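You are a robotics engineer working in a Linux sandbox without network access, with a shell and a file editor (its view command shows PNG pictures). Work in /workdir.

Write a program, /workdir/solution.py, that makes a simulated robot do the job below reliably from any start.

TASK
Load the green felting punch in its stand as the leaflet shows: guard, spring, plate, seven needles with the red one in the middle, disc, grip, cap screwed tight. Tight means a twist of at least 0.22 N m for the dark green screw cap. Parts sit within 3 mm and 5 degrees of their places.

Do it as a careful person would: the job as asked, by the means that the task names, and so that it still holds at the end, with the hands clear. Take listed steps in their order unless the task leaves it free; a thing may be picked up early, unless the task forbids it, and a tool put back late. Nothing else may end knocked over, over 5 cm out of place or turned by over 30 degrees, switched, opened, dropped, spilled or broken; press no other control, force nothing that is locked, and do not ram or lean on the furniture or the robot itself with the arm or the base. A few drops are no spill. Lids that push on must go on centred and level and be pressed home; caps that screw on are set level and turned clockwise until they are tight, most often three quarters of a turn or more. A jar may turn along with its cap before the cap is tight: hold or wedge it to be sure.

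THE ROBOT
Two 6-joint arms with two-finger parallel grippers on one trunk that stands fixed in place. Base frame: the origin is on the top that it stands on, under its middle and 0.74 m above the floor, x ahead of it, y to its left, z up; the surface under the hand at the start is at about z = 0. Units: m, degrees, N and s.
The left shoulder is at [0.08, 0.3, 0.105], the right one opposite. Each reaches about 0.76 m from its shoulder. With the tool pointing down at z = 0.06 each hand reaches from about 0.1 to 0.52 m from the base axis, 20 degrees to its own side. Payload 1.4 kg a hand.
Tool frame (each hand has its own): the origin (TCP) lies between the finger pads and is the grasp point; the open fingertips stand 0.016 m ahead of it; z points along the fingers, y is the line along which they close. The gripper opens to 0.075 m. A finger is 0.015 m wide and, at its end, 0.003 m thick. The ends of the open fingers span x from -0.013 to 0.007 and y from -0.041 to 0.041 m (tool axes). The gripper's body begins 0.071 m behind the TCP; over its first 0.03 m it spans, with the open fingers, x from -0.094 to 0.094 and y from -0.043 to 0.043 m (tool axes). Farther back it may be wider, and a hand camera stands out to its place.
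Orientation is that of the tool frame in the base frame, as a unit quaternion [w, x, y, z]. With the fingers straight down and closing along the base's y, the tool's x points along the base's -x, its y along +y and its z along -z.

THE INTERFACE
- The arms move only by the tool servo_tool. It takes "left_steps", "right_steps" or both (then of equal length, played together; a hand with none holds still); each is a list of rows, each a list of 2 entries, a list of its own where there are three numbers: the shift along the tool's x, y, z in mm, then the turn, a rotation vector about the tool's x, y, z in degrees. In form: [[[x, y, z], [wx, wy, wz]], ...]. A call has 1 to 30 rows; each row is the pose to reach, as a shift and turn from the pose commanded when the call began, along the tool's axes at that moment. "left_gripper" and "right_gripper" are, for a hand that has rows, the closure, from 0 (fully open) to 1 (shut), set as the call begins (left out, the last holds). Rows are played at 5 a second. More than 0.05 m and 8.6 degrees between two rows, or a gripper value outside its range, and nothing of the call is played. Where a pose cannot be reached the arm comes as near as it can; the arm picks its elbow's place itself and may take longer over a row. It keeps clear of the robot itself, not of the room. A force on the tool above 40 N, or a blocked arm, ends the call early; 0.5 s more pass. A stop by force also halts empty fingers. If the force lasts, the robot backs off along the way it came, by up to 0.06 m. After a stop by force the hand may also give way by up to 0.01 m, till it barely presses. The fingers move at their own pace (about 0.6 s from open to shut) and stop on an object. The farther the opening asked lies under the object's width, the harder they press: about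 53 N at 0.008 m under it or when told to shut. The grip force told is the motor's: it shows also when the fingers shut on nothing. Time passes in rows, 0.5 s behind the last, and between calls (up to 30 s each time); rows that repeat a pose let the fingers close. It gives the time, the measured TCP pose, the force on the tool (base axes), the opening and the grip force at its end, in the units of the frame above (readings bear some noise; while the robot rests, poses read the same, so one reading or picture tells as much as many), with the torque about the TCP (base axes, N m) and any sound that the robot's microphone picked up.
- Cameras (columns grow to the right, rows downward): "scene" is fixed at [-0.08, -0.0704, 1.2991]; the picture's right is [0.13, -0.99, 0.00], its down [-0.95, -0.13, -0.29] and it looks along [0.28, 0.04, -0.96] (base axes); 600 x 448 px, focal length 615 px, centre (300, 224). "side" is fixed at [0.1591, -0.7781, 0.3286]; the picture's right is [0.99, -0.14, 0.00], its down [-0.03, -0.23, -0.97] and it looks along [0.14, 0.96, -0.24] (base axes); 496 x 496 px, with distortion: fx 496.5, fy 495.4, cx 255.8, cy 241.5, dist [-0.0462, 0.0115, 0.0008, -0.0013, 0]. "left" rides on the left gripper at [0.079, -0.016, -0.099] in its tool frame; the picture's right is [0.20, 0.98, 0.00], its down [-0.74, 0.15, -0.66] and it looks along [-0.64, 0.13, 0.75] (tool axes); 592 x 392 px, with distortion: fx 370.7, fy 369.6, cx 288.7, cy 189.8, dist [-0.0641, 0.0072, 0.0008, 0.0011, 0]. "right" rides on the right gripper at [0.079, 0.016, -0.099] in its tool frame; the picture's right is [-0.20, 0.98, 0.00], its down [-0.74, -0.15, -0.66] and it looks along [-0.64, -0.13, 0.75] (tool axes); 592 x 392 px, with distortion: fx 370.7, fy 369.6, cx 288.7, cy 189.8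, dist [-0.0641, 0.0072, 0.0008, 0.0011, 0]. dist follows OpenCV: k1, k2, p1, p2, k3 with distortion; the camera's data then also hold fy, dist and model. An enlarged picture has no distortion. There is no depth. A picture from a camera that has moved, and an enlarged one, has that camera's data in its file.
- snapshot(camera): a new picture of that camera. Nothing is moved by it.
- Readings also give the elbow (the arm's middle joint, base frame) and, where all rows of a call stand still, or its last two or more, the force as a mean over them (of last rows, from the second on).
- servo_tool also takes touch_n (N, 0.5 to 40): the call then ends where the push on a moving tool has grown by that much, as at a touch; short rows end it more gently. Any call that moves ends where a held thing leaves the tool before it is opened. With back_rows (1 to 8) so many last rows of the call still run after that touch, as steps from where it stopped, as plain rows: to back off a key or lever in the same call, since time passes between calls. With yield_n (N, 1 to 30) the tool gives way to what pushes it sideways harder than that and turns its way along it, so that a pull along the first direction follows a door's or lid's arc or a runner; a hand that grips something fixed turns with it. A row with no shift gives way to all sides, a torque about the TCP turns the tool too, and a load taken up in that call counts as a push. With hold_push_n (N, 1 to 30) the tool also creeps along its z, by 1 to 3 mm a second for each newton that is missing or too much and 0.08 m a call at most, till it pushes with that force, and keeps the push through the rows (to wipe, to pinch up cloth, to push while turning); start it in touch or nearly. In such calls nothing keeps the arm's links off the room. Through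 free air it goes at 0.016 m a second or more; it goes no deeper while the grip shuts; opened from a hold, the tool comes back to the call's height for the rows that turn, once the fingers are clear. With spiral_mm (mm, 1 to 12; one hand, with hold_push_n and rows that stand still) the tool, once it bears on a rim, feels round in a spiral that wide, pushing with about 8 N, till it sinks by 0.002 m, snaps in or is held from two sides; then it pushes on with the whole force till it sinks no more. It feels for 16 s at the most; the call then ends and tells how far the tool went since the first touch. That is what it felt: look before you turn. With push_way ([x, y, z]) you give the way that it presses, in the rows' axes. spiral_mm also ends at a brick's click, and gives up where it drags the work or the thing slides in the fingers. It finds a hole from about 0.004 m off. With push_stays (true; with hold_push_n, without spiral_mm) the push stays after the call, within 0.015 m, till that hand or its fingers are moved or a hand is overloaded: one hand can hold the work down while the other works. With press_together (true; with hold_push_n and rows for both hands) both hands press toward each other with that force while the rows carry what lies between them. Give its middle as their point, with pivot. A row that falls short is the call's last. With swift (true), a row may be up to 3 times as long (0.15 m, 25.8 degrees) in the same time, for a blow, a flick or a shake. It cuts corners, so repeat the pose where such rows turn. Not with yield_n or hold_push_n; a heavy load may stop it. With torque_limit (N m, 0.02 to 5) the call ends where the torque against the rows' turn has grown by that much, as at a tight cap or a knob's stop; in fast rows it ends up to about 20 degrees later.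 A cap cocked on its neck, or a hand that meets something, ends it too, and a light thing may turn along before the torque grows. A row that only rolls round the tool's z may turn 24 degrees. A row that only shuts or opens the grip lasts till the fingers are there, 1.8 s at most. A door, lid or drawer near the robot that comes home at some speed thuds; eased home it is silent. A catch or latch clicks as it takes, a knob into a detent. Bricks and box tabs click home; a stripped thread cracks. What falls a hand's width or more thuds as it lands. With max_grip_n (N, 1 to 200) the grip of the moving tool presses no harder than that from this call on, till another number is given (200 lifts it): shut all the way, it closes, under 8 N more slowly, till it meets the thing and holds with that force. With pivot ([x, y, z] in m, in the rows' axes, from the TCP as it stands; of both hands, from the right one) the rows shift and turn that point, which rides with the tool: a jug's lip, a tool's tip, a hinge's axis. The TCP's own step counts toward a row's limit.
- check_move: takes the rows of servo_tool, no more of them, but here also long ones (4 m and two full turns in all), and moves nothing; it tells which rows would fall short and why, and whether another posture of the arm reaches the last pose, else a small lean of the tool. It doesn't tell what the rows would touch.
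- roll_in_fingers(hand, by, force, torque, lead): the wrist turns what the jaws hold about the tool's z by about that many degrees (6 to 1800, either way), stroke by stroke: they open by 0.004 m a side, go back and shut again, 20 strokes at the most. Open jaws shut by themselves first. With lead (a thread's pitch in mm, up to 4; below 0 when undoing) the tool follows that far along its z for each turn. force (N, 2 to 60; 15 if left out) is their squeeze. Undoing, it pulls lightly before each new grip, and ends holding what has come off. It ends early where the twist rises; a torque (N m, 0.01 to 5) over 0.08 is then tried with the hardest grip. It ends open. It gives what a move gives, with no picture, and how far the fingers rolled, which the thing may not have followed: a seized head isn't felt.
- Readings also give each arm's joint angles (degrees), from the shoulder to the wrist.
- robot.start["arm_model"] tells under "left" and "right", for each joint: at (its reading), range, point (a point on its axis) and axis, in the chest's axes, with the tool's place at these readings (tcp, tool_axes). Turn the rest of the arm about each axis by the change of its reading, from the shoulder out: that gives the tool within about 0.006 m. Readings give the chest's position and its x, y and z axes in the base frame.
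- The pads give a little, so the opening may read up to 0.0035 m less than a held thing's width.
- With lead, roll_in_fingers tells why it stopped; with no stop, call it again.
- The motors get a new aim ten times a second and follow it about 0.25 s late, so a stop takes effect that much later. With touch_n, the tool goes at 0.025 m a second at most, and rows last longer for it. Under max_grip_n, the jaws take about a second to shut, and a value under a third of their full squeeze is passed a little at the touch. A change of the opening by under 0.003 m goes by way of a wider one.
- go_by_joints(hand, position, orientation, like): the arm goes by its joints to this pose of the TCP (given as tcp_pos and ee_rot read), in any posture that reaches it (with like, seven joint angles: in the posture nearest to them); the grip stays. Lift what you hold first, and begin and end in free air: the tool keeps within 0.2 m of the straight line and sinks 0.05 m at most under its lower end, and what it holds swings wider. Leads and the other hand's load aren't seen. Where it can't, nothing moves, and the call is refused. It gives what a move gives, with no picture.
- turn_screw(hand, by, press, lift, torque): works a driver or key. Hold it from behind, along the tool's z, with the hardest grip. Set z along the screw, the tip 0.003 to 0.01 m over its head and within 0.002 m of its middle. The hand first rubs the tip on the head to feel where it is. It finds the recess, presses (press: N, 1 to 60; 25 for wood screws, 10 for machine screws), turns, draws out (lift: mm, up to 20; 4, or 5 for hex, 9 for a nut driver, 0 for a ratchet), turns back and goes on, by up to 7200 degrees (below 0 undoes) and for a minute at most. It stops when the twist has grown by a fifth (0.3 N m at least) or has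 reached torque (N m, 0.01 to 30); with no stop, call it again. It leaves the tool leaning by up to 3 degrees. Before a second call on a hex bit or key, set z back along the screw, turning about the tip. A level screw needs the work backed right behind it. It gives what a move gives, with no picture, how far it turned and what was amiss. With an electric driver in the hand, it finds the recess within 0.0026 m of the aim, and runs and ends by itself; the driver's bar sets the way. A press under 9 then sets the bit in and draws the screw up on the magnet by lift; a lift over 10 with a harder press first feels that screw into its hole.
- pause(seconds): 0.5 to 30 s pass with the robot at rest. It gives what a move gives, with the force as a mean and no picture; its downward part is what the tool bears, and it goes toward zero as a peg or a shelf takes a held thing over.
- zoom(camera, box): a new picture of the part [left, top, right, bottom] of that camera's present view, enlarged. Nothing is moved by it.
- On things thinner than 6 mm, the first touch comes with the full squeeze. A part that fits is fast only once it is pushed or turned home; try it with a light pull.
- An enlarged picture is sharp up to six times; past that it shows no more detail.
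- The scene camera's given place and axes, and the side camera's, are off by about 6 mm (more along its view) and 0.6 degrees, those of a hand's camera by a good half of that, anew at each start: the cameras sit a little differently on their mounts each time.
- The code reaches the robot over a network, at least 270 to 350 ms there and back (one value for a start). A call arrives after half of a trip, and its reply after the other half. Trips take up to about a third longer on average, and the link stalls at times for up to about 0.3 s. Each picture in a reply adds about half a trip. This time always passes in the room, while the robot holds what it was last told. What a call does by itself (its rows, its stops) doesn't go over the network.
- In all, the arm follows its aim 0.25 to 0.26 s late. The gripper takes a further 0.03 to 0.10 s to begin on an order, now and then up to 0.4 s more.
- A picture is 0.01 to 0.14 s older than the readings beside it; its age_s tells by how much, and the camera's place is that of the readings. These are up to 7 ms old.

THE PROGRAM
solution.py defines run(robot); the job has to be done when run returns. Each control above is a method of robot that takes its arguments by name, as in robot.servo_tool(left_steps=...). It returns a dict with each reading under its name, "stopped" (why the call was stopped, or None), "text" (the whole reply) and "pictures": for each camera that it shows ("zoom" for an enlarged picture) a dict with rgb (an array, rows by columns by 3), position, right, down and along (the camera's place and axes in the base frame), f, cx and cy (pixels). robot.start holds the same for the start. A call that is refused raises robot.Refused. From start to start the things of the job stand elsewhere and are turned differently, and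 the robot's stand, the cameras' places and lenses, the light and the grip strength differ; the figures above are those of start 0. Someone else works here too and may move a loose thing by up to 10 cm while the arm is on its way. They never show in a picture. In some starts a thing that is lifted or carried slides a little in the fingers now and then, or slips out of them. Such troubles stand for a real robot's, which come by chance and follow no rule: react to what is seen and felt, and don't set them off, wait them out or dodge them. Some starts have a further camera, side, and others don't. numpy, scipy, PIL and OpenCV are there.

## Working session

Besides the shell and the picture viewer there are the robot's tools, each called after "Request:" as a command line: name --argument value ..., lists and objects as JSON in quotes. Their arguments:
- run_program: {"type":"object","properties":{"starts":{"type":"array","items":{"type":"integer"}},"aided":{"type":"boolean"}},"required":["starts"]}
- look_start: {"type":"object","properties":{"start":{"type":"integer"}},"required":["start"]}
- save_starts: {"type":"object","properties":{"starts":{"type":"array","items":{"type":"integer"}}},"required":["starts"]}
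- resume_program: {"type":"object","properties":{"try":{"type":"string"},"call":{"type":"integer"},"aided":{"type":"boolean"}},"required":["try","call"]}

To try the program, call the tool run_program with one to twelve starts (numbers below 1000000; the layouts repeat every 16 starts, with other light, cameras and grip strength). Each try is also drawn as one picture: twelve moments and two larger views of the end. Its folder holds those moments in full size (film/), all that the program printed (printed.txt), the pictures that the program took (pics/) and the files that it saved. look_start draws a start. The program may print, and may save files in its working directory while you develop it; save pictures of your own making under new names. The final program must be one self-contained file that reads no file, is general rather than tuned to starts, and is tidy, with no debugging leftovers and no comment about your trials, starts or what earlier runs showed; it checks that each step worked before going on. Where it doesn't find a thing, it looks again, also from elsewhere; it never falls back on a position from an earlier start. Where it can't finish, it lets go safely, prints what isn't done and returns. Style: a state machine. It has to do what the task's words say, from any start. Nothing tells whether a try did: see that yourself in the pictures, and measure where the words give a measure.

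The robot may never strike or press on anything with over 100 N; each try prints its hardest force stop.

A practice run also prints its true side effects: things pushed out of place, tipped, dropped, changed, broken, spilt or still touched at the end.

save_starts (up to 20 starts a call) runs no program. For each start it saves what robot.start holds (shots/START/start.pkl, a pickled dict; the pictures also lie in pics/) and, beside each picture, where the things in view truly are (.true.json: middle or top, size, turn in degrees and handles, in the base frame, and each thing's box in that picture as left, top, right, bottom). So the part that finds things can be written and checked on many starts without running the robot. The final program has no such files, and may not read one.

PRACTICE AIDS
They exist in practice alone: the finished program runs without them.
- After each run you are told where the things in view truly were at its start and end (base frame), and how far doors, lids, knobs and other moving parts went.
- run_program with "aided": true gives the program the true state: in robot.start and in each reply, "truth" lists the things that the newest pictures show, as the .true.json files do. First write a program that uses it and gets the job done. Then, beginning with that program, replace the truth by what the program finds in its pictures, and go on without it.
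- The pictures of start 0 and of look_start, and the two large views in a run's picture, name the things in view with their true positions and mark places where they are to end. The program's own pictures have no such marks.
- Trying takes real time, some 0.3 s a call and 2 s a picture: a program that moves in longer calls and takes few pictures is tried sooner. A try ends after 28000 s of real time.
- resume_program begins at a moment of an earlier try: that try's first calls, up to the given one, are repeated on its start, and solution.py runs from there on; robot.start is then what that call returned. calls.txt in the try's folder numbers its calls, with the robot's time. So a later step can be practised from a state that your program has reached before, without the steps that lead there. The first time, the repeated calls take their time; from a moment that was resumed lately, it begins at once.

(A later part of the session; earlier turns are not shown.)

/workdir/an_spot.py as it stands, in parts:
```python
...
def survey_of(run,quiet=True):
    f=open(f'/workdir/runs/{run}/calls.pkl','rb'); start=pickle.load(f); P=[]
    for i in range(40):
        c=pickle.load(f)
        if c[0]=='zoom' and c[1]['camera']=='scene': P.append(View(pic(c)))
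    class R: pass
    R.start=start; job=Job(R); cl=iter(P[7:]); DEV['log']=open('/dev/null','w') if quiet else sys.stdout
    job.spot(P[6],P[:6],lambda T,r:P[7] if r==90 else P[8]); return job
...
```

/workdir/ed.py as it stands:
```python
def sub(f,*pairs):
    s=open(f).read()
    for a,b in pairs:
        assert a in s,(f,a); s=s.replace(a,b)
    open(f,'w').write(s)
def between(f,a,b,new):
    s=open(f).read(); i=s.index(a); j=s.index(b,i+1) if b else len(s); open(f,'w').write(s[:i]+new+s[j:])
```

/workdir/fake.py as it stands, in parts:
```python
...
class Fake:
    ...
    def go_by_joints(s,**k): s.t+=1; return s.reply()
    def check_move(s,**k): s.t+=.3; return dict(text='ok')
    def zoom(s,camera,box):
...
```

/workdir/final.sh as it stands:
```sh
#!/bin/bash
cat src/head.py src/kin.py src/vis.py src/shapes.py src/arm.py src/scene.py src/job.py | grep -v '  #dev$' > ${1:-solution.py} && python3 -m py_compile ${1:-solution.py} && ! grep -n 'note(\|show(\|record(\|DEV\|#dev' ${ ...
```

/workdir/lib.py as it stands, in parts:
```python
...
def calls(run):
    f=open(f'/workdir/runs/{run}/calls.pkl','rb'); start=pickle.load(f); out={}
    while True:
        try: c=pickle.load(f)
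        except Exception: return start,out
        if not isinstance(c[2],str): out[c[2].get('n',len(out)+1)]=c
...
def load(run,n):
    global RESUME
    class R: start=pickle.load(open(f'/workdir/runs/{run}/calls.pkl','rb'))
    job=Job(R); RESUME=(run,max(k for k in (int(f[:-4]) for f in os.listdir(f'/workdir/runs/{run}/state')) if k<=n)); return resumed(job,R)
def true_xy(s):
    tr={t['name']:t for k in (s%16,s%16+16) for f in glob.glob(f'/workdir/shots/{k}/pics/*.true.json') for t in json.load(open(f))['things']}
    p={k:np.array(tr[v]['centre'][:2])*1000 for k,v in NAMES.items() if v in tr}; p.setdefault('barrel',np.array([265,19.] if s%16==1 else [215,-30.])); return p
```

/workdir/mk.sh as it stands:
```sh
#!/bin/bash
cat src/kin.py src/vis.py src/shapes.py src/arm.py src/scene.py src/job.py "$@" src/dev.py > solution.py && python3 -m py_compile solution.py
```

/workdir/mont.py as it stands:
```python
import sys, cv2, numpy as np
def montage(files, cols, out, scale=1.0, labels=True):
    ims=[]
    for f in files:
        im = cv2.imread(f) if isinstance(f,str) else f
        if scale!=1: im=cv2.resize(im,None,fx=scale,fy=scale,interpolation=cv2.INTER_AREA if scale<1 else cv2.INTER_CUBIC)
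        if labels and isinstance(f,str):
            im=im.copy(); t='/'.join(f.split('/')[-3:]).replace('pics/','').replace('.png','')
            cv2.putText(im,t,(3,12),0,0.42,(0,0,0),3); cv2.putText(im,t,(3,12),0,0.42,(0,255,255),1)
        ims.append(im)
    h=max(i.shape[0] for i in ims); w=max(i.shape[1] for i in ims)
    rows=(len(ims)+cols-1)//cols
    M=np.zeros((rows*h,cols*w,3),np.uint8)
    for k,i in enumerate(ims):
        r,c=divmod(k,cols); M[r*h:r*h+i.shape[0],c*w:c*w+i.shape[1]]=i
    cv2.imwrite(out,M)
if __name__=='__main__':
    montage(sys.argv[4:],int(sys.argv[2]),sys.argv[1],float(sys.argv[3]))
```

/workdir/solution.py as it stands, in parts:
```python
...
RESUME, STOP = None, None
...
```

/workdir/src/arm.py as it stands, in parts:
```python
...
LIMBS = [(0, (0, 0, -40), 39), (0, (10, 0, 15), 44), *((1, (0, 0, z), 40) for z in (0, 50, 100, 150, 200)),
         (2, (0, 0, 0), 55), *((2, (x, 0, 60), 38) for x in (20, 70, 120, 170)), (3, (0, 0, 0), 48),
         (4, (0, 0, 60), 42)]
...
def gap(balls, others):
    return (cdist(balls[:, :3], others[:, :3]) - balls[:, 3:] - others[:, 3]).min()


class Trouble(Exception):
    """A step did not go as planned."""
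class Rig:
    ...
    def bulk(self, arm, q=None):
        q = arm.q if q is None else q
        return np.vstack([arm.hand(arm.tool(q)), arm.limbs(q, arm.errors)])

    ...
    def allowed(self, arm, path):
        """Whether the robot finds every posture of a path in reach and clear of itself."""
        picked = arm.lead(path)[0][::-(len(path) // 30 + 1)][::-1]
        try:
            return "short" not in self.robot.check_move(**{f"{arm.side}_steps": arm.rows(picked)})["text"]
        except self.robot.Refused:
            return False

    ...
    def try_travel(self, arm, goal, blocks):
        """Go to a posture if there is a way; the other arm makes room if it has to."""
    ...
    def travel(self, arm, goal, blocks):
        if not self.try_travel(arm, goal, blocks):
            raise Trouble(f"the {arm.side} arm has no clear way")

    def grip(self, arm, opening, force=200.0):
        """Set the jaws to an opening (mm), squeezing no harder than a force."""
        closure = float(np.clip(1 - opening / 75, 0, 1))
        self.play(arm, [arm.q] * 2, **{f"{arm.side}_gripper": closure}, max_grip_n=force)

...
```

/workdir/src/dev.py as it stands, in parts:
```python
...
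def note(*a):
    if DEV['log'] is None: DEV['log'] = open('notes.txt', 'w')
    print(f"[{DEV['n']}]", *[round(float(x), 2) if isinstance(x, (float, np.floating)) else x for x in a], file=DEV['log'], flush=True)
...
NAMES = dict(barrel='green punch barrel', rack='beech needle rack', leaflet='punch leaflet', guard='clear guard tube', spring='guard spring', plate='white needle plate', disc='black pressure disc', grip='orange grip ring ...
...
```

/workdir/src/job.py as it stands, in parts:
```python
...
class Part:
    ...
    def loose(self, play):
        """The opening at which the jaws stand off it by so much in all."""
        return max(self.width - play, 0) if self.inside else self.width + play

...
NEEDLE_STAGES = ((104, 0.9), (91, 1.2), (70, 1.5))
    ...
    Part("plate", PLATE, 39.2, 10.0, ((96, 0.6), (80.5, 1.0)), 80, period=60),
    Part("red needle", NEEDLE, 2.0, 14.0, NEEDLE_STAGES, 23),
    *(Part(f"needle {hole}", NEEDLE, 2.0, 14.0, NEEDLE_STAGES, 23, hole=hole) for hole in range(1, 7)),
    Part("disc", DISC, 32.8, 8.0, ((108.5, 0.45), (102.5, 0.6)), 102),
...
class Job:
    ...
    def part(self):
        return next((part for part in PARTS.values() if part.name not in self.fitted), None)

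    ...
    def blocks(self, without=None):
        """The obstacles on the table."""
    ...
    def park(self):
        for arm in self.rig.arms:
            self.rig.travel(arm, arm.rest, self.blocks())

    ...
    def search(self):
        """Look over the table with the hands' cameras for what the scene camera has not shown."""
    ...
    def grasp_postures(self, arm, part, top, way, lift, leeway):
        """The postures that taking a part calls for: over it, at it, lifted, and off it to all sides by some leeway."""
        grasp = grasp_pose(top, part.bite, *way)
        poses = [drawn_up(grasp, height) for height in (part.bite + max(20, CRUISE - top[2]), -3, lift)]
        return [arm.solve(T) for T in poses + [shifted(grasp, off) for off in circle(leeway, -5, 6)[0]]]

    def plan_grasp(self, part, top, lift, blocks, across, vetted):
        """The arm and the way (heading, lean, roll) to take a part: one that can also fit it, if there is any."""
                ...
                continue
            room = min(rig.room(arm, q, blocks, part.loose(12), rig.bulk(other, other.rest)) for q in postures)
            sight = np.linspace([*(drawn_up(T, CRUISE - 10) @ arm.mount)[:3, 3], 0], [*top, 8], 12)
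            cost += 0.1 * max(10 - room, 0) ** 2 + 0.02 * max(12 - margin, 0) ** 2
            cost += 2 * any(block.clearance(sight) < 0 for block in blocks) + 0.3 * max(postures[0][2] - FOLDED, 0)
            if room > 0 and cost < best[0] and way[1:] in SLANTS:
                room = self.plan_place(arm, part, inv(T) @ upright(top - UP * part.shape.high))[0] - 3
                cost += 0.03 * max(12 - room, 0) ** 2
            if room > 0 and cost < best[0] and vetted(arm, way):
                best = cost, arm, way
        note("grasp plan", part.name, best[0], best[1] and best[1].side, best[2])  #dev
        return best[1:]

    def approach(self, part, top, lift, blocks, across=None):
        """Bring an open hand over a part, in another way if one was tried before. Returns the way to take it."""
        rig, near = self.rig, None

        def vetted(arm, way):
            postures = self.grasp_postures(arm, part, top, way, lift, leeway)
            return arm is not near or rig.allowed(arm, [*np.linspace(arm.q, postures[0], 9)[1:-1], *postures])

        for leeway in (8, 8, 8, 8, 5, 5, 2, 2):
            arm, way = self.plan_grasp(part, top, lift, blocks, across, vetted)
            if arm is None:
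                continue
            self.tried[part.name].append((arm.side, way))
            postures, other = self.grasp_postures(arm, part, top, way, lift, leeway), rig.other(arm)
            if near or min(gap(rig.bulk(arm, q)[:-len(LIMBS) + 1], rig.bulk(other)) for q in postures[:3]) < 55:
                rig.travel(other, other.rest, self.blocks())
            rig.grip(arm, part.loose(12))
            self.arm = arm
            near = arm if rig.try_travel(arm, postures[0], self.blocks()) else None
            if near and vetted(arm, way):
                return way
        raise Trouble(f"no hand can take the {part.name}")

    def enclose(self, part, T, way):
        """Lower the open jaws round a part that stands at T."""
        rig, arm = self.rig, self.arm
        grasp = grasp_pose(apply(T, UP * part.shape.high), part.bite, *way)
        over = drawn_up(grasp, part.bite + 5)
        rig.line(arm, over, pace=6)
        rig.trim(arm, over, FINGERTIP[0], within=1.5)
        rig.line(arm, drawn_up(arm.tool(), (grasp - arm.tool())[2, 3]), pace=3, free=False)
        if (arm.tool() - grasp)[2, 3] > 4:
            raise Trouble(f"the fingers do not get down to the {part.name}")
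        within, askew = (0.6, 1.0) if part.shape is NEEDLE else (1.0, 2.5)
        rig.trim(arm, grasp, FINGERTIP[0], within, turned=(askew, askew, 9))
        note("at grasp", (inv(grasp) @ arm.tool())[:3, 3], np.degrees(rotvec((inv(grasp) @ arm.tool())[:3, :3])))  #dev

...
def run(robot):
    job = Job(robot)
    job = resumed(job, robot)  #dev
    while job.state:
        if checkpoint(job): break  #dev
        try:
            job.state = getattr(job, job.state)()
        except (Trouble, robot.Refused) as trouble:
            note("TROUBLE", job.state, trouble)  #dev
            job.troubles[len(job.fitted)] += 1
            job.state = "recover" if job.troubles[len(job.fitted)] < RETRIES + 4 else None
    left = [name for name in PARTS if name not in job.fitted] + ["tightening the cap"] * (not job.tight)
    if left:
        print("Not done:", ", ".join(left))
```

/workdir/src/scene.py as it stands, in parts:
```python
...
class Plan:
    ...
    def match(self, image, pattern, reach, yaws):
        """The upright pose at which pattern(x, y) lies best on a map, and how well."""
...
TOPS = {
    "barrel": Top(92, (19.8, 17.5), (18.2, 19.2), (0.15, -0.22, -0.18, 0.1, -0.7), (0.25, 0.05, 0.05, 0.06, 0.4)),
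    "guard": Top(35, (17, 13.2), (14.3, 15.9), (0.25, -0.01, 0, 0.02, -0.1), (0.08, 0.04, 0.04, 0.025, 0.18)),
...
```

```bash
cd /workdir && cat lib.py | head -70; cat > an_99.py <<'EOF'
from lib import *
s,C=calls('039_start99')
for n in list(range(789,846))+list(range(914,971)):
    c=C[n] if isinstance(C,dict) else C[n-1]
    if c[0]=='check_move':
        print(n,c[0],[k for k in c[1]],len(list(c[1].values())[0]),c[2]['text'][:170].replace('\n',' '))
    else: print(n,c[0],[k for k in c[1]][:1])
EOF
python3 an_99.py | cut -c1-200 | head -70
```

```text
import pickle,sys,glob,os,json,time
exec(compile(''.join(open(f'/workdir/src/{n}.py').read() for n in ('kin','vis','shapes','arm','scene','job','dev') if os.path.exists(f'/workdir/src/{n}.py')),'/workdir/solution.py','exec'))
from mont import montage
DEV['dir']='/workdir/v/dbg'; DEV['log']=sys.stdout
def calls(run):
    f=open(f'/workdir/runs/{run}/calls.pkl','rb'); start=pickle.load(f); out={}
    while True:
        try: c=pickle.load(f)
        except Exception: return start,out
        if not isinstance(c[2],str): out[c[2].get('n',len(out)+1)]=c
def pic(c):
    p=list(c[2]['pictures'].values())[0]; return dict(p,rgb=cv2.imdecode(p['rgb'],1))
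def recs(run): return pickle.load(open(f'/workdir/runs/{run}/records.pkl','rb'))
def overlay(view,items,scale=1,others=()):
    im=cv2.resize(view.rgb[:,:,::-1],None,fx=scale,fy=scale,interpolation=cv2.INTER_CUBIC)
    for k,(sh,T) in enumerate(items):
        p,t=visible_outline(view,sh,T,others)
        for u in (view.project(apply(T,p))+.5)*scale-.5: cv2.circle(im,tuple(np.round(u*16).astype(int)),12,(255,0,255),-1,cv2.LINE_AA,4)
    return np.ascontiguousarray(im[::-1,::-1]) if view.T[2,1]>0 else im
import inspect
def tune(make,samples,keys=None,its=10,tilt=3,spin=.01,shift=5,reach0=4):
    d={k:p.default for k,p in inspect.signature(make).parameters.items()}; ks=keys or list(d)
    for it in range(its):
        sh=make(**d); shs=[make(**{**d,k:d[k]+.001}) for k in ks]; A=np.eye(len(ks))*2.; b=np.zeros(len(ks)); sup=[]
        reach=reach0 if it<3 else 2 if it<6 else 1
        for x in samples:
            v,T,oth=x
            if shift>.01: T,_=fit([v],sh,T,oth,spin=spin,tilt=tilt,shift=shift,reaches=(reach/5,)); x[1]=T
            eye=apply(inv(T),v.eye); p,t=visible_outline(v,sh,T,oth)
            if len(p)<5: continue
            uv,nn=in_picture(v,T,p,t); o,c=nearest_edges(v,uv,nn,reach); w=c/(1+(o/(.7*reach))**2)**2; sup.append(np.mean(c*(abs(o)<1)))
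            Jp=edge_jacobian(v,apply(T,p),nn,apply(T,[0,0,sh.high])); Jd=[]
            for s2 in shs:
                p2=s2.outline(eye)[0]; p2=p2[cdist(p,p2).argmin(1)]; Jd.append(np.clip(((v.project(apply(T,p2))-uv)*nn).sum(1)/.001,-30,30))
            Jd=np.array(Jd).T; P=np.diag(1/np.r_[[shift]*3,np.radians([tilt]*3)]**2)
            Hpp=Jp.T@(Jp*w[:,None])+P; Hpd=Jp.T@(Jd*w[:,None]); gp=Jp.T@(w*o)
            A+=Jd.T@(Jd*w[:,None])-Hpd.T@np.linalg.solve(Hpp,Hpd); b+=Jd.T@(w*o)-Hpd.T@np.linalg.solve(Hpp,gp)
        for k,s in zip(ks,np.linalg.solve(A,b)): d[k]+=s
    print({k:round(float(x),2) for k,x in d.items()},len(samples),np.round(np.percentile(sup,[10,50,90]),2)); return make(**d)
def plot(series,size=(330,300),title='',lim=None,lines=False):
    im=np.full((size[1],size[0],3),255,np.uint8); al=np.vstack([s for s in series if len(s)] or [np.zeros((1,2))])
    lo,hi=(al.min(0),al.max(0)) if lim is None else np.array(lim,float); sp=np.maximum(hi-lo,1e-3); lo=lo-.08*sp; sp=sp*1.14
    f=lambda p:(int((p[0]-lo[0])/sp[0]*size[0]),int(size[1]-(p[1]-lo[1])/sp[1]*size[1]))
    for ax in (0,1):
        st=min([m*10.**e for m in (1,2,5) for e in range(-3,4)],key=lambda s:abs(np.log(sp[ax]/s/7)))
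        for v in np.arange(np.ceil(lo[ax]/st),(lo[ax]+sp[ax])/st)*st:
            a,b=lo.copy(),lo+sp; a[ax]=b[ax]=v; cv2.line(im,f(a),f(b),(150,)*3 if abs(v)<1e-9 else (225,)*3); cv2.putText(im,f'{v:g}',(f(a)[0]+1,f(a)[1]-2),0,.33,(0,0,0))
    C=[(200,60,0),(0,0,220),(0,150,0),(200,0,200),(0,160,220),(0,0,0)]
    for k,s in enumerate(series):
        for p in s: cv2.circle(im,f(p),2,C[k%6],-1)
        if lines and len(s): cv2.polylines(im,[np.array([f(p) for p in s])],False,C[k%6])
    cv2.putText(im,title,(40,14),0,.45,(0,0,0)); cv2.rectangle(im,(0,0),(size[0]-1,size[1]-1),(0,0,0)); return im
def shown(run,n,C=None,R=None,tag=''):
    C=C or calls(run)[1]; R=R or recs(run); r=[r for r in R if r['kind']=='show' and r['n']==n and tag in r['tag']][0]; vs=[]
    for k,T in enumerate(r['views']):
        v=View(pic(C[n-len(r['views'])+1+k])); v.T=T; vs.append(v)
    return vs,r['poses']
def vws(x):
    vs=[View(p) for p in x['pics']]
    for v,T in zip(vs,x['T']): v.T=T
    return vs
def tru(x,name): return next((t for t in x['truth'] or [] if t['name']==NAMES[name]),{})
def load(run,n):
    global RESUME
    class R: start=pickle.load(open(f'/workdir/runs/{run}/calls.pkl','rb'))
    job=Job(R); RESUME=(run,max(k for k in (int(f[:-4]) for f in os.listdir(f'/workdir/runs/{run}/state')) if k<=n)); return resumed(job,R)
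def true_xy(s):
    tr={t['name']:t for k in (s%16,s%16+16) for f in glob.glob(f'/workdir/shots/{k}/pics/*.true.json') for t in json.load(open(f))['things']}
    p={k:np.array(tr[v]['centre'][:2])*1000 for k,v in NAMES.items() if v in tr}; p.setdefault('barrel',np.array([265,19.] if s%16==1 else [215,-30.])); return p
789 check_move ['right_steps'] 20 right hand would fall short: row 20 (row 20: the arm would meet the robot's body; short by 0.005 m and 3.0 degrees; no clear posture reaches the last pose from here; 
790 servo_tool ['right_steps']
791 check_move ['right_steps'] 15 right hand would fall short: row 15 (row 15: the arm would meet the robot's body; short by 0.006 m and 1.0 degrees; no clear posture reaches the last pose from here; 
792 check_move ['right_steps'] 17 right hand would fall short: row 17 (row 17: the arm would meet the robot's body; short by 0.006 m and 1.0 degrees; no clear posture reaches the last pose from here; 
793 check_move ['right_steps'] 18 right hand would fall short: row 18 (row 18: the arm would meet the robot's body; short by 0.006 m and 3.0 degrees; no clear posture reaches the last pose from here; 
794 check_move ['right_steps'] 18 right hand would fall short: row 18 (row 18: the arm would meet the robot's body; short by 0.006 m and 1.0 degrees; no clear posture reaches the last pose from here; 
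795 check_move ['right_steps'] 20 right hand would fall short: row 20 (row 20: the arm would meet the robot's body; short by 0.006 m and 3.0 degrees; no clear posture reaches the last pose from here; 
796 check_move ['left_steps'] 2 every row is in reach
797 servo_tool ['left_steps']
798 check_move ['right_steps'] 15 right hand would fall short: row 15 (row 15: the arm would meet the robot's body; short by 0.006 m and 1.0 degrees; no clear posture reaches the last pose from here; 
799 check_move ['right_steps'] 17 right hand would fall short: row 17 (row 17: the arm would meet the robot's body; short by 0.006 m and 1.0 degrees; no clear posture reaches the last pose from here; 
800 check_move ['right_steps'] 18 right hand would fall short: row 18 (row 18: the arm would meet the robot's body; short by 0.006 m and 3.0 degrees; no clear posture reaches the last pose from here; 
801 check_move ['right_steps'] 18 right hand would fall short: row 18 (row 18: the arm would meet the robot's body; short by 0.006 m and 1.0 degrees; no clear posture reaches the last pose from here; 
802 check_move ['right_steps'] 20 right hand would fall short: row 20 (row 20: the arm would meet the robot's body; short by 0.006 m and 3.0 degrees; no clear posture reaches the last pose from here; 
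803 servo_tool ['right_steps']
804 check_move ['right_steps'] 2 every row is in reach
805 servo_tool ['right_steps']
806 go_by_joints ['hand']
807 zoom ['camera']
808 zoom ['camera']
809 zoom ['camera']
810 zoom ['camera']
811 zoom ['camera']
812 zoom ['camera']
813 zoom ['camera']
814 zoom ['camera']
815 servo_tool ['right_steps']
816 check_move ['right_steps'] 15 right hand would fall short: row 15 (row 15: the arm would meet the robot's body; short by 0.01 m and 2.0 degrees; no clear posture reaches the last pose from here; i
817 check_move ['right_steps'] 17 right hand would fall short: row 17 (row 17: the arm would meet the robot's body; short by 0.008 m and 2.0 degrees; no clear posture reaches the last pose from here; 
818 check_move ['right_steps'] 18 right hand would fall short: row 17, 18 (row 17: the arm would meet the robot's body; short by 0.004 m and 2.0 degrees; no clear posture reaches the last pose from he
819 check_move ['right_steps'] 19 right hand would fall short: row 19 (row 19: the arm would meet the robot's body; short by 0.01 m and 2.0 degrees; no clear posture reaches the last pose from here; i
820 check_move ['right_steps'] 20 right hand would fall short: row 19, 20 (row 19: the arm would meet the robot's body; short by 0.004 m and 2.0 degrees; no clear posture reaches the last pose from he
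821 check_move ['left_steps'] 2 every row is in reach
822 servo_tool ['left_steps']
823 check_move ['right_steps'] 15 right hand would fall short: row 15 (row 15: the arm would meet the robot's body; short by 0.01 m and 2.0 degrees; no clear posture reaches the last pose from here; i
824 check_move ['right_steps'] 17 right hand would fall short: row 17 (row 17: the arm would meet the robot's body; short by 0.008 m and 2.0 degrees; no clear posture reaches the last pose from here; 
825 check_move ['right_steps'] 18 right hand would fall short: row 17, 18 (row 17: the arm would meet the robot's body; short by 0.004 m and 2.0 degrees; no clear posture reaches the last pose from he
826 check_move ['right_steps'] 19 right hand would fall short: row 19 (row 19: the arm would meet the robot's body; short by 0.01 m and 2.0 degrees; no clear posture reaches the last pose from here; i
827 check_move ['right_steps'] 20 right hand would fall short: row 19, 20 (row 19: the arm would meet the robot's body; short by 0.004 m and 2.0 degrees; no clear posture reaches the last pose from he
828 check_move ['right_steps'] 2 every row is in reach
829 servo_tool ['right_steps']
830 go_by_joints ['hand']
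831 servo_tool ['left_steps']
832 check_move ['left_steps'] 17 every row is in reach
833 servo_tool ['left_steps']
834 servo_tool ['left_steps']
835 go_by_joints ['hand']
836 check_move ['left_steps'] 16 left hand would fall short: row 9, 10, 11, 12, 13, 14, 15, 16 (row 9: the arm would meet the robot's body; short by 0.057 m and 0.0 degrees; no clear posture reaches t
837 check_move ['left_steps'] 17 every row is in reach
838 servo_tool ['left_steps']
839 servo_tool ['left_steps']
840 go_by_joints ['hand']
841 servo_tool ['right_steps']
842 check_move ['right_steps'] 15 right hand would fall short: row 15 (row 15: the arm would meet the robot's body; short by 0.003 m and 0.0 degrees; no clear posture reaches the last pose from here; 
843 check_move ['right_steps'] 17 every row is in reach
844 servo_tool ['right_steps']
845 go_by_joints ['hand']
914 check_move ['right_steps'] 16 right hand would fall short: row 3, 4, 5, 6, 7, 8, 9, 10, 11, 12, 13, 14, 15, 16 (row 3: the arm would meet the robot's body; short by 0.002 m and 3.0 degrees; no cle
915 check_move ['right_steps'] 15 every row is in reach
916 servo_tool ['right_steps']
917 go_by_joints ['hand']
918 servo_tool ['left_steps']
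919 check_move ['left_steps'] 18 every row is in reach
920 servo_tool ['left_steps']
921 servo_tool ['left_steps']
922 go_by_joints ['hand']
923 check_move ['left_steps'] 16 left hand would fall short: row 9, 10, 11, 12, 13, 14, 15, 16 (row 9: the arm would meet the robot's body; short by 0.059 m and 1.0 degrees; no clear posture reaches t
924 check_move ['left_steps'] 18 every row is in reach
925 servo_tool ['left_steps']
926 servo_tool ['left_steps']
```

```bash
cd /workdir && cat ed.py; ls exp; cat exp/$(ls -t exp | sed -n 2p) | head -20; python3 - <<'EOF'
from ed import *
between('src/job.py','    def approach(self','    def enclose(self','''    def approach(self, part, top, lift, blocks, across=None):
        """Bring an open hand over a part, in another way if one was tried before. Returns the way to take it."""
        rig = self.rig

        def vetted(arm, way):
            postures = self.grasp_postures(arm, part, top, way, lift, leeway)
            swung = np.r_[postures[0][0], arm.q[1:]]
            return rig.allowed(arm, [*np.linspace(arm.q, swung, 7)[1:], *np.linspace(swung, postures[0], 9)[1:-1], *postures])

        for attempt, leeway in enumerate((8, 8, 8, 5, 5, 2, 2)):
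            arm, way = self.plan_grasp(part, top, lift, blocks, across, vetted if attempt else None)
            if arm is None:
                continue
            self.tried[part.name].append((arm.side, way))
            postures, other = self.grasp_postures(arm, part, top, way, lift, leeway), rig.other(arm)
            if min(gap(rig.bulk(arm, q)[:-len(LIMBS) + 1], rig.bulk(other)) for q in postures[:3]) < 55:
                rig.travel(other, other.rest, self.blocks())
            rig.grip(arm, part.loose(12))
            self.arm = arm
            if rig.try_travel(arm, postures[0], self.blocks()) and vetted(arm, way):
                return way
            self.park()
        raise Trouble(f"no hand can take the {part.name}")

''')
sub('src/job.py',("cost < best[0] and vetted(arm, way):","cost < best[0] and (vetted is None or vetted(arm, way)):"),
 ("2.0, 14.0, NEEDLE_STAGES, 23),","2.0, 11.0, NEEDLE_STAGES, 23),"),("2.0, 14.0, NEEDLE_STAGES, 23, hole","2.0, 11.0, NEEDLE_STAGES, 23, hole"))
sub('src/scene.py',("(0.25, 0.05, 0.05, 0.06, 0.4)","(0.25, 0.08, 0.08, 0.06, 0.4)"))
EOF
grep -n "def approach" -A28 src/job.py | head -40
```

```text
def sub(f,*pairs):
    s=open(f).read()
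    for a,b in pairs:
        assert a in s,(f,a); s=s.replace(a,b)
    open(f,'w').write(s)
def between(f,a,b,new):
    s=open(f).read(); i=s.index(a); j=s.index(b,i+1) if b else len(s); open(f,'w').write(s[:i]+new+s[j:])
alljam.py
assay.py
assay2.py
assay3.py
base.py
cycle.py
cycle2.py
draws.py
draws2.py
draws3.py
draws4.py
draws5.py
e10.py
e2.py
e3.py
e4.py
e5.py
e6.py
e7.py
e8.py
e9.py
map6.py
probe.py
pull.py
r95.py
replay.py
scan.py
search.py
side.py
stop_guard.py
unjam.py
unwedge.py
unwedge2.py

_S=int(os.getcwd().split('start')[-1]); rng=np.random.default_rng(_S)
def _rk():
    r=[t for t in DEV['last'].get('truth') or [] if 'rack' in t['name']]
    return np.r_[np.array(r[0]['centre'])*1000,r[0]['yaw'],r[0]['tilt']] if r else np.zeros(5)
def _choose(self):
    if not self.fitted: self.fitted.update(guard=np.eye(4),spring=np.eye(4),plate=upright(UP*80))
    return "draw" if self.rack_read else "read_rack"
def _draw(self):
    part, rig = self.part, self.rig; count=0; free=list(rng.permutation(7))
    while free and count<LIMIT:
        K=free.pop(0); slot=SLOTS[K]; hole=np.r_[slot[:2],46]; rack=self.places['rack']; self.tried.clear()
        way = self.approach(part, apply(rack,slot+UP*79), NEEDLE_LIFT, self.blocks("rack"), bearing(rack[:2, 0])); arm = self.arm
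        view, rack = self.standing_rack(arm, hole, 55); T,_=find_needle([view],rack@upright(slot),40,75,span=3,swing=5); show('see',[view],[(NEEDLE,T)])
        c=apply(T,UP*8)-UP*8; x=way[0]+wrap(bearing(rack[:2,0])-way[0],180); lean=way[1]; prev=x; jam=False
        H=[h for h in x+np.arange(-35,36,5) if min(rig.room(arm,arm.solve(grasp_pose(c+UP*79,b,h,lean)),self.blocks('rack'),14) for b in (14,-20))>12] or [way[0]]
        for i in range(8):
            h=rng.choice(H); bite=rng.choice([6,9,14]); m=rng.uniform(-1.7,1.7); roll=rng.normal(0,.7); force=rng.choice([25,200]); pre=rng.random()<.3
            l=upright([0,0,0],h)[:3,1]; f=upright([0,0,0],h)[:3,0]
            G=moved(grasp_pose(c+UP*79,bite,h,lean),np.r_[l*m,f*np.radians(roll)],c+UP*19); p=apply(inv(G),c+UP*19+l*m)
314:    def approach(self, part, top, lift, blocks, across=None):
315-        """Bring an open hand over a part, in another way if one was tried before. Returns the way to take it."""
316-        rig = self.rig
317-
318-        def vetted(arm, way):
319-            postures = self.grasp_postures(arm, part, top, way, lift, leeway)
320-            swung = np.r_[postures[0][0], arm.q[1:]]
321-            return rig.allowed(arm, [*np.linspace(arm.q, swung, 7)[1:], *np.linspace(swung, postures[0], 9)[1:-1], *postures])
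322-
323-        for attempt, leeway in enumerate((8, 8, 8, 5, 5, 2, 2)):
324-            arm, way = self.plan_grasp(part, top, lift, blocks, across, vetted if attempt else None)
325-            if arm is None:
326-                continue
327-            self.tried[part.name].append((arm.side, way))
328-            postures, other = self.grasp_postures(arm, part, top, way, lift, leeway), rig.other(arm)
329-            if min(gap(rig.bulk(arm, q)[:-len(LIMBS) + 1], rig.bulk(other)) for q in postures[:3]) < 55:
330-                rig.travel(other, other.rest, self.blocks())
331-            rig.grip(arm, part.loose(12))
332-            self.arm = arm
333-            if rig.try_travel(arm, postures[0], self.blocks()) and vetted(arm, way):
334-                return way
335-            self.park()
336-        raise Trouble(f"no hand can take the {part.name}")
337-
338-    def enclose(self, part, T, way):
339-        """Lower the open jaws round a part that stands at T."""
340-        rig, arm = self.rig, self.arm
341-        grasp = grasp_pose(apply(T, UP * part.shape.high), part.bite, *way)
342-        over = drawn_up(grasp, part.bite + 5)
```

```bash
cd /workdir && cat > exp/r99.py <<'EOF'

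RESUME=('039_start99',814); STOP=lambda job:'grip' in job.fitted
EOF
./mk.sh && cat exp/r99.py >> solution.py
```

```text
(no output)
```

Request:
resume_program --try "039_start99" --call 814 --aided true

```text
start 99: the program ran to its end; ended at 3867 s after 8914 calls; force stops 0; side effects: none; picture: runs/056_start99/film.png
truly, at the start (base frame, m): clear guard tube middle [0.194, 0.193, 0.018], turned -83.0 degrees; guard spring middle [0.188, 0.114, 0.012], turned -128.0 degrees; white needle plate middle [0.253, 0.206, 0.013], turned -9.0 degrees; yellow topped needle middle [0.338, 0.22, 0.047], turned -2.0 degrees; yellow topped needle middle [0.337, 0.19, 0.047], turned -2.0 degrees; black pressure disc middle [0.259, -0.19, 0.007], turned 130.0 degrees; orange grip ring middle [0.119, -0.12, 0.01], turned -69.0 degrees; dark green screw cap middle [0.197, 0.014, 0.022], turned 94.0 degrees; beech needle rack middle [0.333, 0.13, 0.023], turned -92.0 degrees; punch leaflet middle [0.509, 0.111, 0.133], turned -85.0 degrees; folded teal t-shirt middle [0.293, -0.424, 0.03], turned -89.0 degrees; folded teal t-shirt middle [0.299, -0.419, 0.01], turned -91.0 degrees; mended teal t-shirt middle [0.549, -0.417, 0.033], its own corners (two of the hem, then the upper outer ends) [[0.451, -0.443, 0.002], [0.542, -0.455, 0.002], [0.622, -0.484, 0.003], [0.508, -0.348, 0.003]], the middle of its top edge [0.651, -0.383, 0.009], 22% lying open; green punch barrel middle [0.265, -0.08, 0.07], turned -90.0 degrees
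truly, at the end (base frame, m): clear guard tube middle [0.265, -0.08, 0.038], turned -134.0 degrees; white needle plate middle [0.265, -0.08, 0.093], turned -30.0 degrees; yellow topped needle middle [0.274, -0.087, 0.062], turned -62.0 degrees; yellow topped needle middle [0.266, -0.091, 0.062], turned -62.0 degrees; black pressure disc middle [0.264, -0.08, 0.109], turned 145.0 degrees; orange grip ring middle [0.027, -0.157, 0.01], turned -76.0 degrees; dark green screw cap middle [0.197, 0.014, 0.022], turned 94.0 degrees; folded teal t-shirt middle [0.293, -0.424, 0.03], turned -89.0 degrees; folded teal t-shirt middle [0.299, -0.419, 0.01], turned -91.0 degrees; mended teal t-shirt middle [0.549, -0.417, 0.033], its own corners (two of the hem, then the upper outer ends) [[0.451, -0.443, 0.002], [0.542, -0.455, 0.002], [0.622, -0.484, 0.003], [0.508, -0.348, 0.003]], the middle of its top edge [0.651, -0.383, 0.009], 22% lying open; beech needle rack middle [0.337, 0.131, 0.023], turned -92.0 degrees; green punch barrel middle [0.265, -0.08, 0.07], turned -90.0 degrees; punch leaflet middle [0.509, 0.111, 0.133], turned -85.0 degrees
Not done: grip, cap, tightening the cap
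```

```bash
cd /workdir; cut -c1-160 runs/056_start99/notes.txt | grep -v "trim\|found\|STATE c" | head -50; tail -1 runs/056_start99/notes.txt
```

```text
[814] STATE pick grip t 0
[814] grasp plan grip 8.19 right (50, 20, 0)
[1570] grasp plan grip inf None None
[2307] grasp plan grip inf None None
[3044] grasp plan grip inf None None
[3781] grasp plan grip inf None None
[4518] grasp plan grip inf None None
[5255] grasp plan grip inf None None
[5255] TROUBLE pick no hand can take the grip
[5255] STATE recover grip t 965.7
[5256] STATE survey grip t 2381.5
[5267] standing [327.12 119.22  22.83] -2.07 0.81
[5267] STATE pick grip t 2384.5
[5267] grasp plan grip 8.55 left (-130, 30, 0)
[6017] grasp plan grip inf None None
[6754] grasp plan grip inf None None
[7491] grasp plan grip inf None None
[8228] grasp plan grip inf None None
[8965] grasp plan grip inf None None
[9702] grasp plan grip inf None None
[9702] TROUBLE pick no hand can take the grip
[9702] STATE recover grip t 2418.8
[9703] STATE survey grip t 3835.4
[9717] standing [327.38 119.31  22.17] -2.12 0.82
[9717] STATE pick grip t 3841.3
[9717] grasp plan grip 8.69 right (0, 10, 0)
[9720] STOP ["right hand out of reach, approached as far as the arm can: row 15 (row 15: the arm would meet the robot's body; short by 0.005 m and 1.0 degrees)"
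[9721] TROUBLE pick the right arm was stopped: out of reach
[9721] STATE recover grip t 3856.8
[9728] real 8138.53 cpu 130.14
[9728] real 8138.53 cpu 130.14
```

```bash
cd /workdir && cat > an_99.py <<'EOF'
from lib import *
import re
f=open('runs/056_start99/calls.pkl','rb'); pickle.load(f); L=[]
while True:
    try: c=pickle.load(f)
    except Exception: break
    if c[0]=='check_move' and not isinstance(c[2],str): L.append((c[2]['n'],list(c[1])[0],list(c[1].values())[0],c[2]['text']))
pickle.dump(L,open('CM.pkl','wb'))
cnt=collections.Counter()
for n,h,rows,t in L:
    if 4518<n<=5255:
        m=re.search(r'short: row ([\d, ]+)',t); cnt[h,len(rows),m and m.group(1)]+=1
for k,v in cnt.most_common(25): print(v,k)
print([t for n,h,r,t in L if n==4530][0][:600])
EOF
python3 an_99.py | cut -c1-700
```

```text
336 ('right_steps', 22, '15, 16, 17, 18, 19, 20, 21, 22 ')
184 ('right_steps', 22, '14, 15, 16, 17, 18, 19, 20, 21, 22 ')
80 ('left_steps', 22, '15, 16, 17, 18, 19, 20, 21, 22 ')
26 ('left_steps', 22, '15, 17, 18, 19, 20, 21, 22 ')
25 ('right_steps', 22, '7, 8, 9, 10, 11, 12, 13, 14, 15, 16, 17, 18, 19, 20, 21, 22 ')
25 ('left_steps', 22, '10, 11, 12, 13, 14, 15, 16, 17, 18, 19, 20, 21, 22 ')
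18 ('left_steps', 22, '11, 12, 13, 14, 15, 16, 17, 18, 19, 20, 21, 22 ')
13 ('left_steps', 22, '14, 15, 16, 17, 18, 19, 20, 21, 22 ')
4 ('right_steps', 22, '8, 9, 10, 11, 12, 13, 14, 15, 16, 17, 18, 19, 20, 21, 22 ')
3 ('right_steps', 22, '6, 7, 8, 9, 10, 11, 12, 13, 14, 15, 16, 17, 18, 19, 20, 21, 22 ')
2 ('right_steps', 22, '7, 8, 9, 10, 11, 12, 14, 15, 16, 17, 18, 19, 20, 21, 22 ')
2 ('right_steps', 22, '7, 8, 9, 10, 11, 14, 15, 16, 17, 18, 19, 20, 21, 22 ')
2 ('right_steps', 22, '7, 14, 15, 16, 17, 18, 19, 20, 21, 22 ')
2 ('left_steps', 22, '14, 15, 17, 18, 19, 20, 21, 22 ')
1 ('right_steps', 22, '7, 15, 16, 17, 18, 19, 20, 21, 22 ')
1 ('right_steps', 22, '8, 9, 10, 11, 12, 13, 15, 16, 17, 18, 19, 20, 21, 22 ')
1 ('right_steps', 22, '15, 16, 17, 18 ')
1 ('right_steps', 22, '15, 16, 17 ')
1 ('right_steps', 22, '15, 16, 21, 22 ')
1 ('right_steps', 22, '7, 8, 9, 10, 11, 12, 13, 15, 16, 17, 18, 19, 20, 21, 22 ')
1 ('right_steps', 22, '8, 9, 10, 14, 15, 16, 17, 18, 19, 20, 21, 22 ')
1 ('right_steps', 22, '6, 14, 15, 16, 17, 18, 19, 20, 21, 22 ')
1 ('right_steps', 22, '15, 17, 20, 21 ')
1 ('right_steps', 22, '15, 16, 18 ')
1 ('right_steps', 22, '15, 16, 17, 21, 22 ')
right hand would fall short: row 15, 16, 17, 18, 19, 20, 21, 22 (row 15: the arm would meet the robot's body; short by 0.054 m and 1.0 degrees; no clear posture reaches the last pose from here)
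```

```bash
cd /workdir && python3 - <<'EOF'
from ed import *
between('src/job.py','    def approach(self','    def enclose(self','''    def approach(self, part, top, lift, blocks, across=None):
        """Bring an open hand over a part, in another way if one was tried before. Returns the way to take it."""
        rig, near, queries = self.rig, None, itertools.count()

        def vetted(arm, way):
            if arm is not near:
                return True
            if next(queries) > 120:
                raise Trouble(f"the robot lets no hand come to the {part.name}")
            postures = self.grasp_postures(arm, part, top, way, lift, leeway)
            return rig.allowed(arm, [*np.linspace(arm.q, postures[0], 9)[1:-1], *postures])

        for leeway in (8, 8, 8, 8, 5, 5, 2, 2):
            arm, way = self.plan_grasp(part, top, lift, blocks, across, vetted)
            if arm is None:
                continue
            self.tried[part.name].append((arm.side, way))
            postures, other = self.grasp_postures(arm, part, top, way, lift, leeway), rig.other(arm)
            if near or min(gap(rig.bulk(arm, q)[:-len(LIMBS) + 1], rig.bulk(other)) for q in postures[:3]) < 55:
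                rig.travel(other, other.rest, self.blocks())
            rig.grip(arm, part.loose(12))
            self.arm = arm
            near = arm if rig.try_travel(arm, postures[0], self.blocks()) else None
            if near and vetted(arm, way):
                return way
        raise Trouble(f"no hand can take the {part.name}")

''')
sub('src/job.py',("cost < best[0] and (vetted is None or vetted(arm, way)):","cost < best[0] and vetted(arm, way):"))
EOF
grep -h "grasp plan" -B1 runs/0[23][0-9]_start*/notes.txt | python3 -c "
import sys,re
prev=None;out=[]
for l in sys.stdin:
    m=re.match(r'\[(\d+)\]',l)
    if not m: prev=None; continue
    n=int(m.group(1))
    if 'grasp plan' in l and prev is not None and n-prev>12: out.append((n-prev,l.strip()[:60]))
    prev=n
print(sorted(out,reverse=True)[:14])"
timeout 400 python3 - <<'EOF'
import sys; sys.argv=['x']
from an_spot import *
for d in sorted(glob.glob('runs/051*')+glob.glob('runs/039*')+glob.glob('runs/027*')):
    run=d[5:]
    try: job=survey_of(run)
    except Exception as e: print(run,'ERR',repr(e)); continue
    s=int(run.split('start')[1]); tr=true_xy(s)
    if 'barrel' not in job.places: print(run,'no barrel'); continue
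    off=job.places['barrel'][:2,3]-tr['barrel']
    print(run,off.round(),'missing',set(NAMES)-set(job.places),'far',{k:round(e) for k,T in job.places.items() if k in tr and k!='leaflet' and (e:=np.linalg.norm(T[:2,3]-off-tr[k]))>12})
EOF
```

```text
[(67, '[624] grasp plan grip 6.54 left (-160, 30, 0)'), (57, '[750] grasp plan grip 8.21 left (-150, 40, 0)'), (54, '[914] grasp plan grip 9.54 left (-160, 30, 0)'), (52, '[1038] grasp plan grip 11.21 left (-150, 40, 0)'), (42, '[595] grasp plan disc 26.56 left (30, -40, -12)'), (40, '[191] grasp plan plate 5.21 left (-150, 10, 0)'), (36, '[640] grasp plan disc 24.7 right (50, -20, 12)'), (36, '[170] grasp plan plate 4.79 left (-160, 10, 0)'), (34, '[198] grasp plan plate 5.88 right (80, 30, 0)'), (34, '[193] grasp plan plate 4.72 left (-160, 10, 0)'), (26, '[526] grasp plan disc 25.82 left (30, -40, -12)'), (18, '[161] grasp plan plate 4.83 right (80, 25, 0)'), (17, '[940] grasp plan grip 9.4 right (160, 40, 0)'), (17, '[776] grasp plan grip 7.71 right (30, 10, 0)')]
027_start102 [-7.  2.] missing set() far {}
027_start118 [-1.  6.] missing set() far {}
027_start86 [2. 1.] missing set() far {}
027_start87 [18. -2.] missing set() far {}
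027_start88 [-2. -8.] missing set() far {}
027_start89 [-4.  8.] missing set() far {}
027_start90 [ 3. -2.] missing set() far {}
027_start91 [ 3. -2.] missing set() far {}
027_start92 [ -3. -14.] missing set() far {}
027_start93 [ 9. 14.] missing {'plate'} far {}
027_start94 [-0. -7.] missing set() far {}
027_start95 [ 7. -4.] missing set() far {}
039_start100 [-10.   5.] missing set() far {}
039_start101 [ 3. 20.] missing set() far {}
039_start103 [5. 4.] missing set() far {}
039_start104 [-10.   3.] missing set() far {}
039_start105 [-3. -2.] missing set() far {}
039_start106 [-2.  7.] missing set() far {}
039_start107 [2. 1.] missing set() far {}
039_start93 [ 9. 14.] missing {'plate'} far {}
039_start96 [ -6. -11.] missing set() far {}
039_start97 [-8.  6.] missing set() far {'spring': 12}
039_start98 [13. -8.] missing set() far {}
039_start99 [-2. -7.] missing set() far {}
051_start108 [0. 7.] missing set() far {}
051_start109 [  0. -14.] missing set() far {}
051_start110 [ 3. -5.] missing set() far {}
051_start111 [-3.  2.] missing set() far {}
051_start112 [ 2. 15.] missing set() far {}
051_start113 [6. 6.] missing set() far {}
051_start114 [ 2. -6.] missing set() far {}
051_start115 [-7.  5.] missing set() far {}
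051_start116 [-5.  1.] missing set() far {}
051_start117 [-0.  1.] missing set() far {}
051_start119 [-1. -7.] missing set() far {}
051_start120 ERR IndexError('list index out of range')
```

```bash
cd /workdir && python3 - <<'EOF'
from ed import *
sub('src/job.py',('''            if arm is not near:
                return True
            if next(queries) > 120:
                raise Trouble(f"the robot lets no hand come to the {part.name}")
            postures = self.grasp_postures(arm, part, top, way, lift, leeway)
            return rig.allowed(arm, [*np.linspace(arm.q, postures[0], 9)[1:-1], *postures])
''','''            postures = self.grasp_postures(arm, part, top, way, lift, leeway)
            path = [*np.linspace(arm.q, postures[0], 9)[1:-1], *postures]
            return arm is not near or (next(queries) < 200 and rig.allowed(arm, path))
'''),
('''            note("TROUBLE", job.state, trouble)  #dev
''','''            note("TROUBLE", job.state, trouble)  #dev
            print(f"Trouble in {job.state}: {trouble}")
'''))
EOF
./mk.sh && timeout 500 python3 fake.py 3 1 | cut -c1-400
```

```text
Not done: tightening the cap
3 828 1176 16 guard 2.13 L(-10,20,0) spring 0.15 L(-60,20,0) plate 0.6 L(-20,20,0) red n1.47 L(-30,25,0) n1 2.51 L(-40,25,0) n2 1.86 L(-40,25,0) n3 1.09 L(-30,25,0) n4 1.13 L(-30,25,0) n5 1.2 L(-20,25,0) n6 1.47 L(-20,25,0) disc 0.3 R(30,20,0) grip 1.79 L(-80,20,0) cap 0.3 L(-60,20,0) []
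Not done: tightening the cap
1 809 1165 16 guard 2.19 L(-80,20,0) spring 0.04 L(-30,20,0) plate 4.01 L(90,20,0) red n0.62 L(-20,20,0) n1 1.07 L(-20,20,0) n2 0.72 L(-20,20,0) n3 0.37 L(-10,20,0) n4 0.45 L(-10,20,0) n5 0.29 L(0,20,0) n6 0.35 L(0,20,0) disc 0.02 R(40,20,0) grip 0.7 R(30,20,0) cap 0.17 L(-70,20,0) []
```

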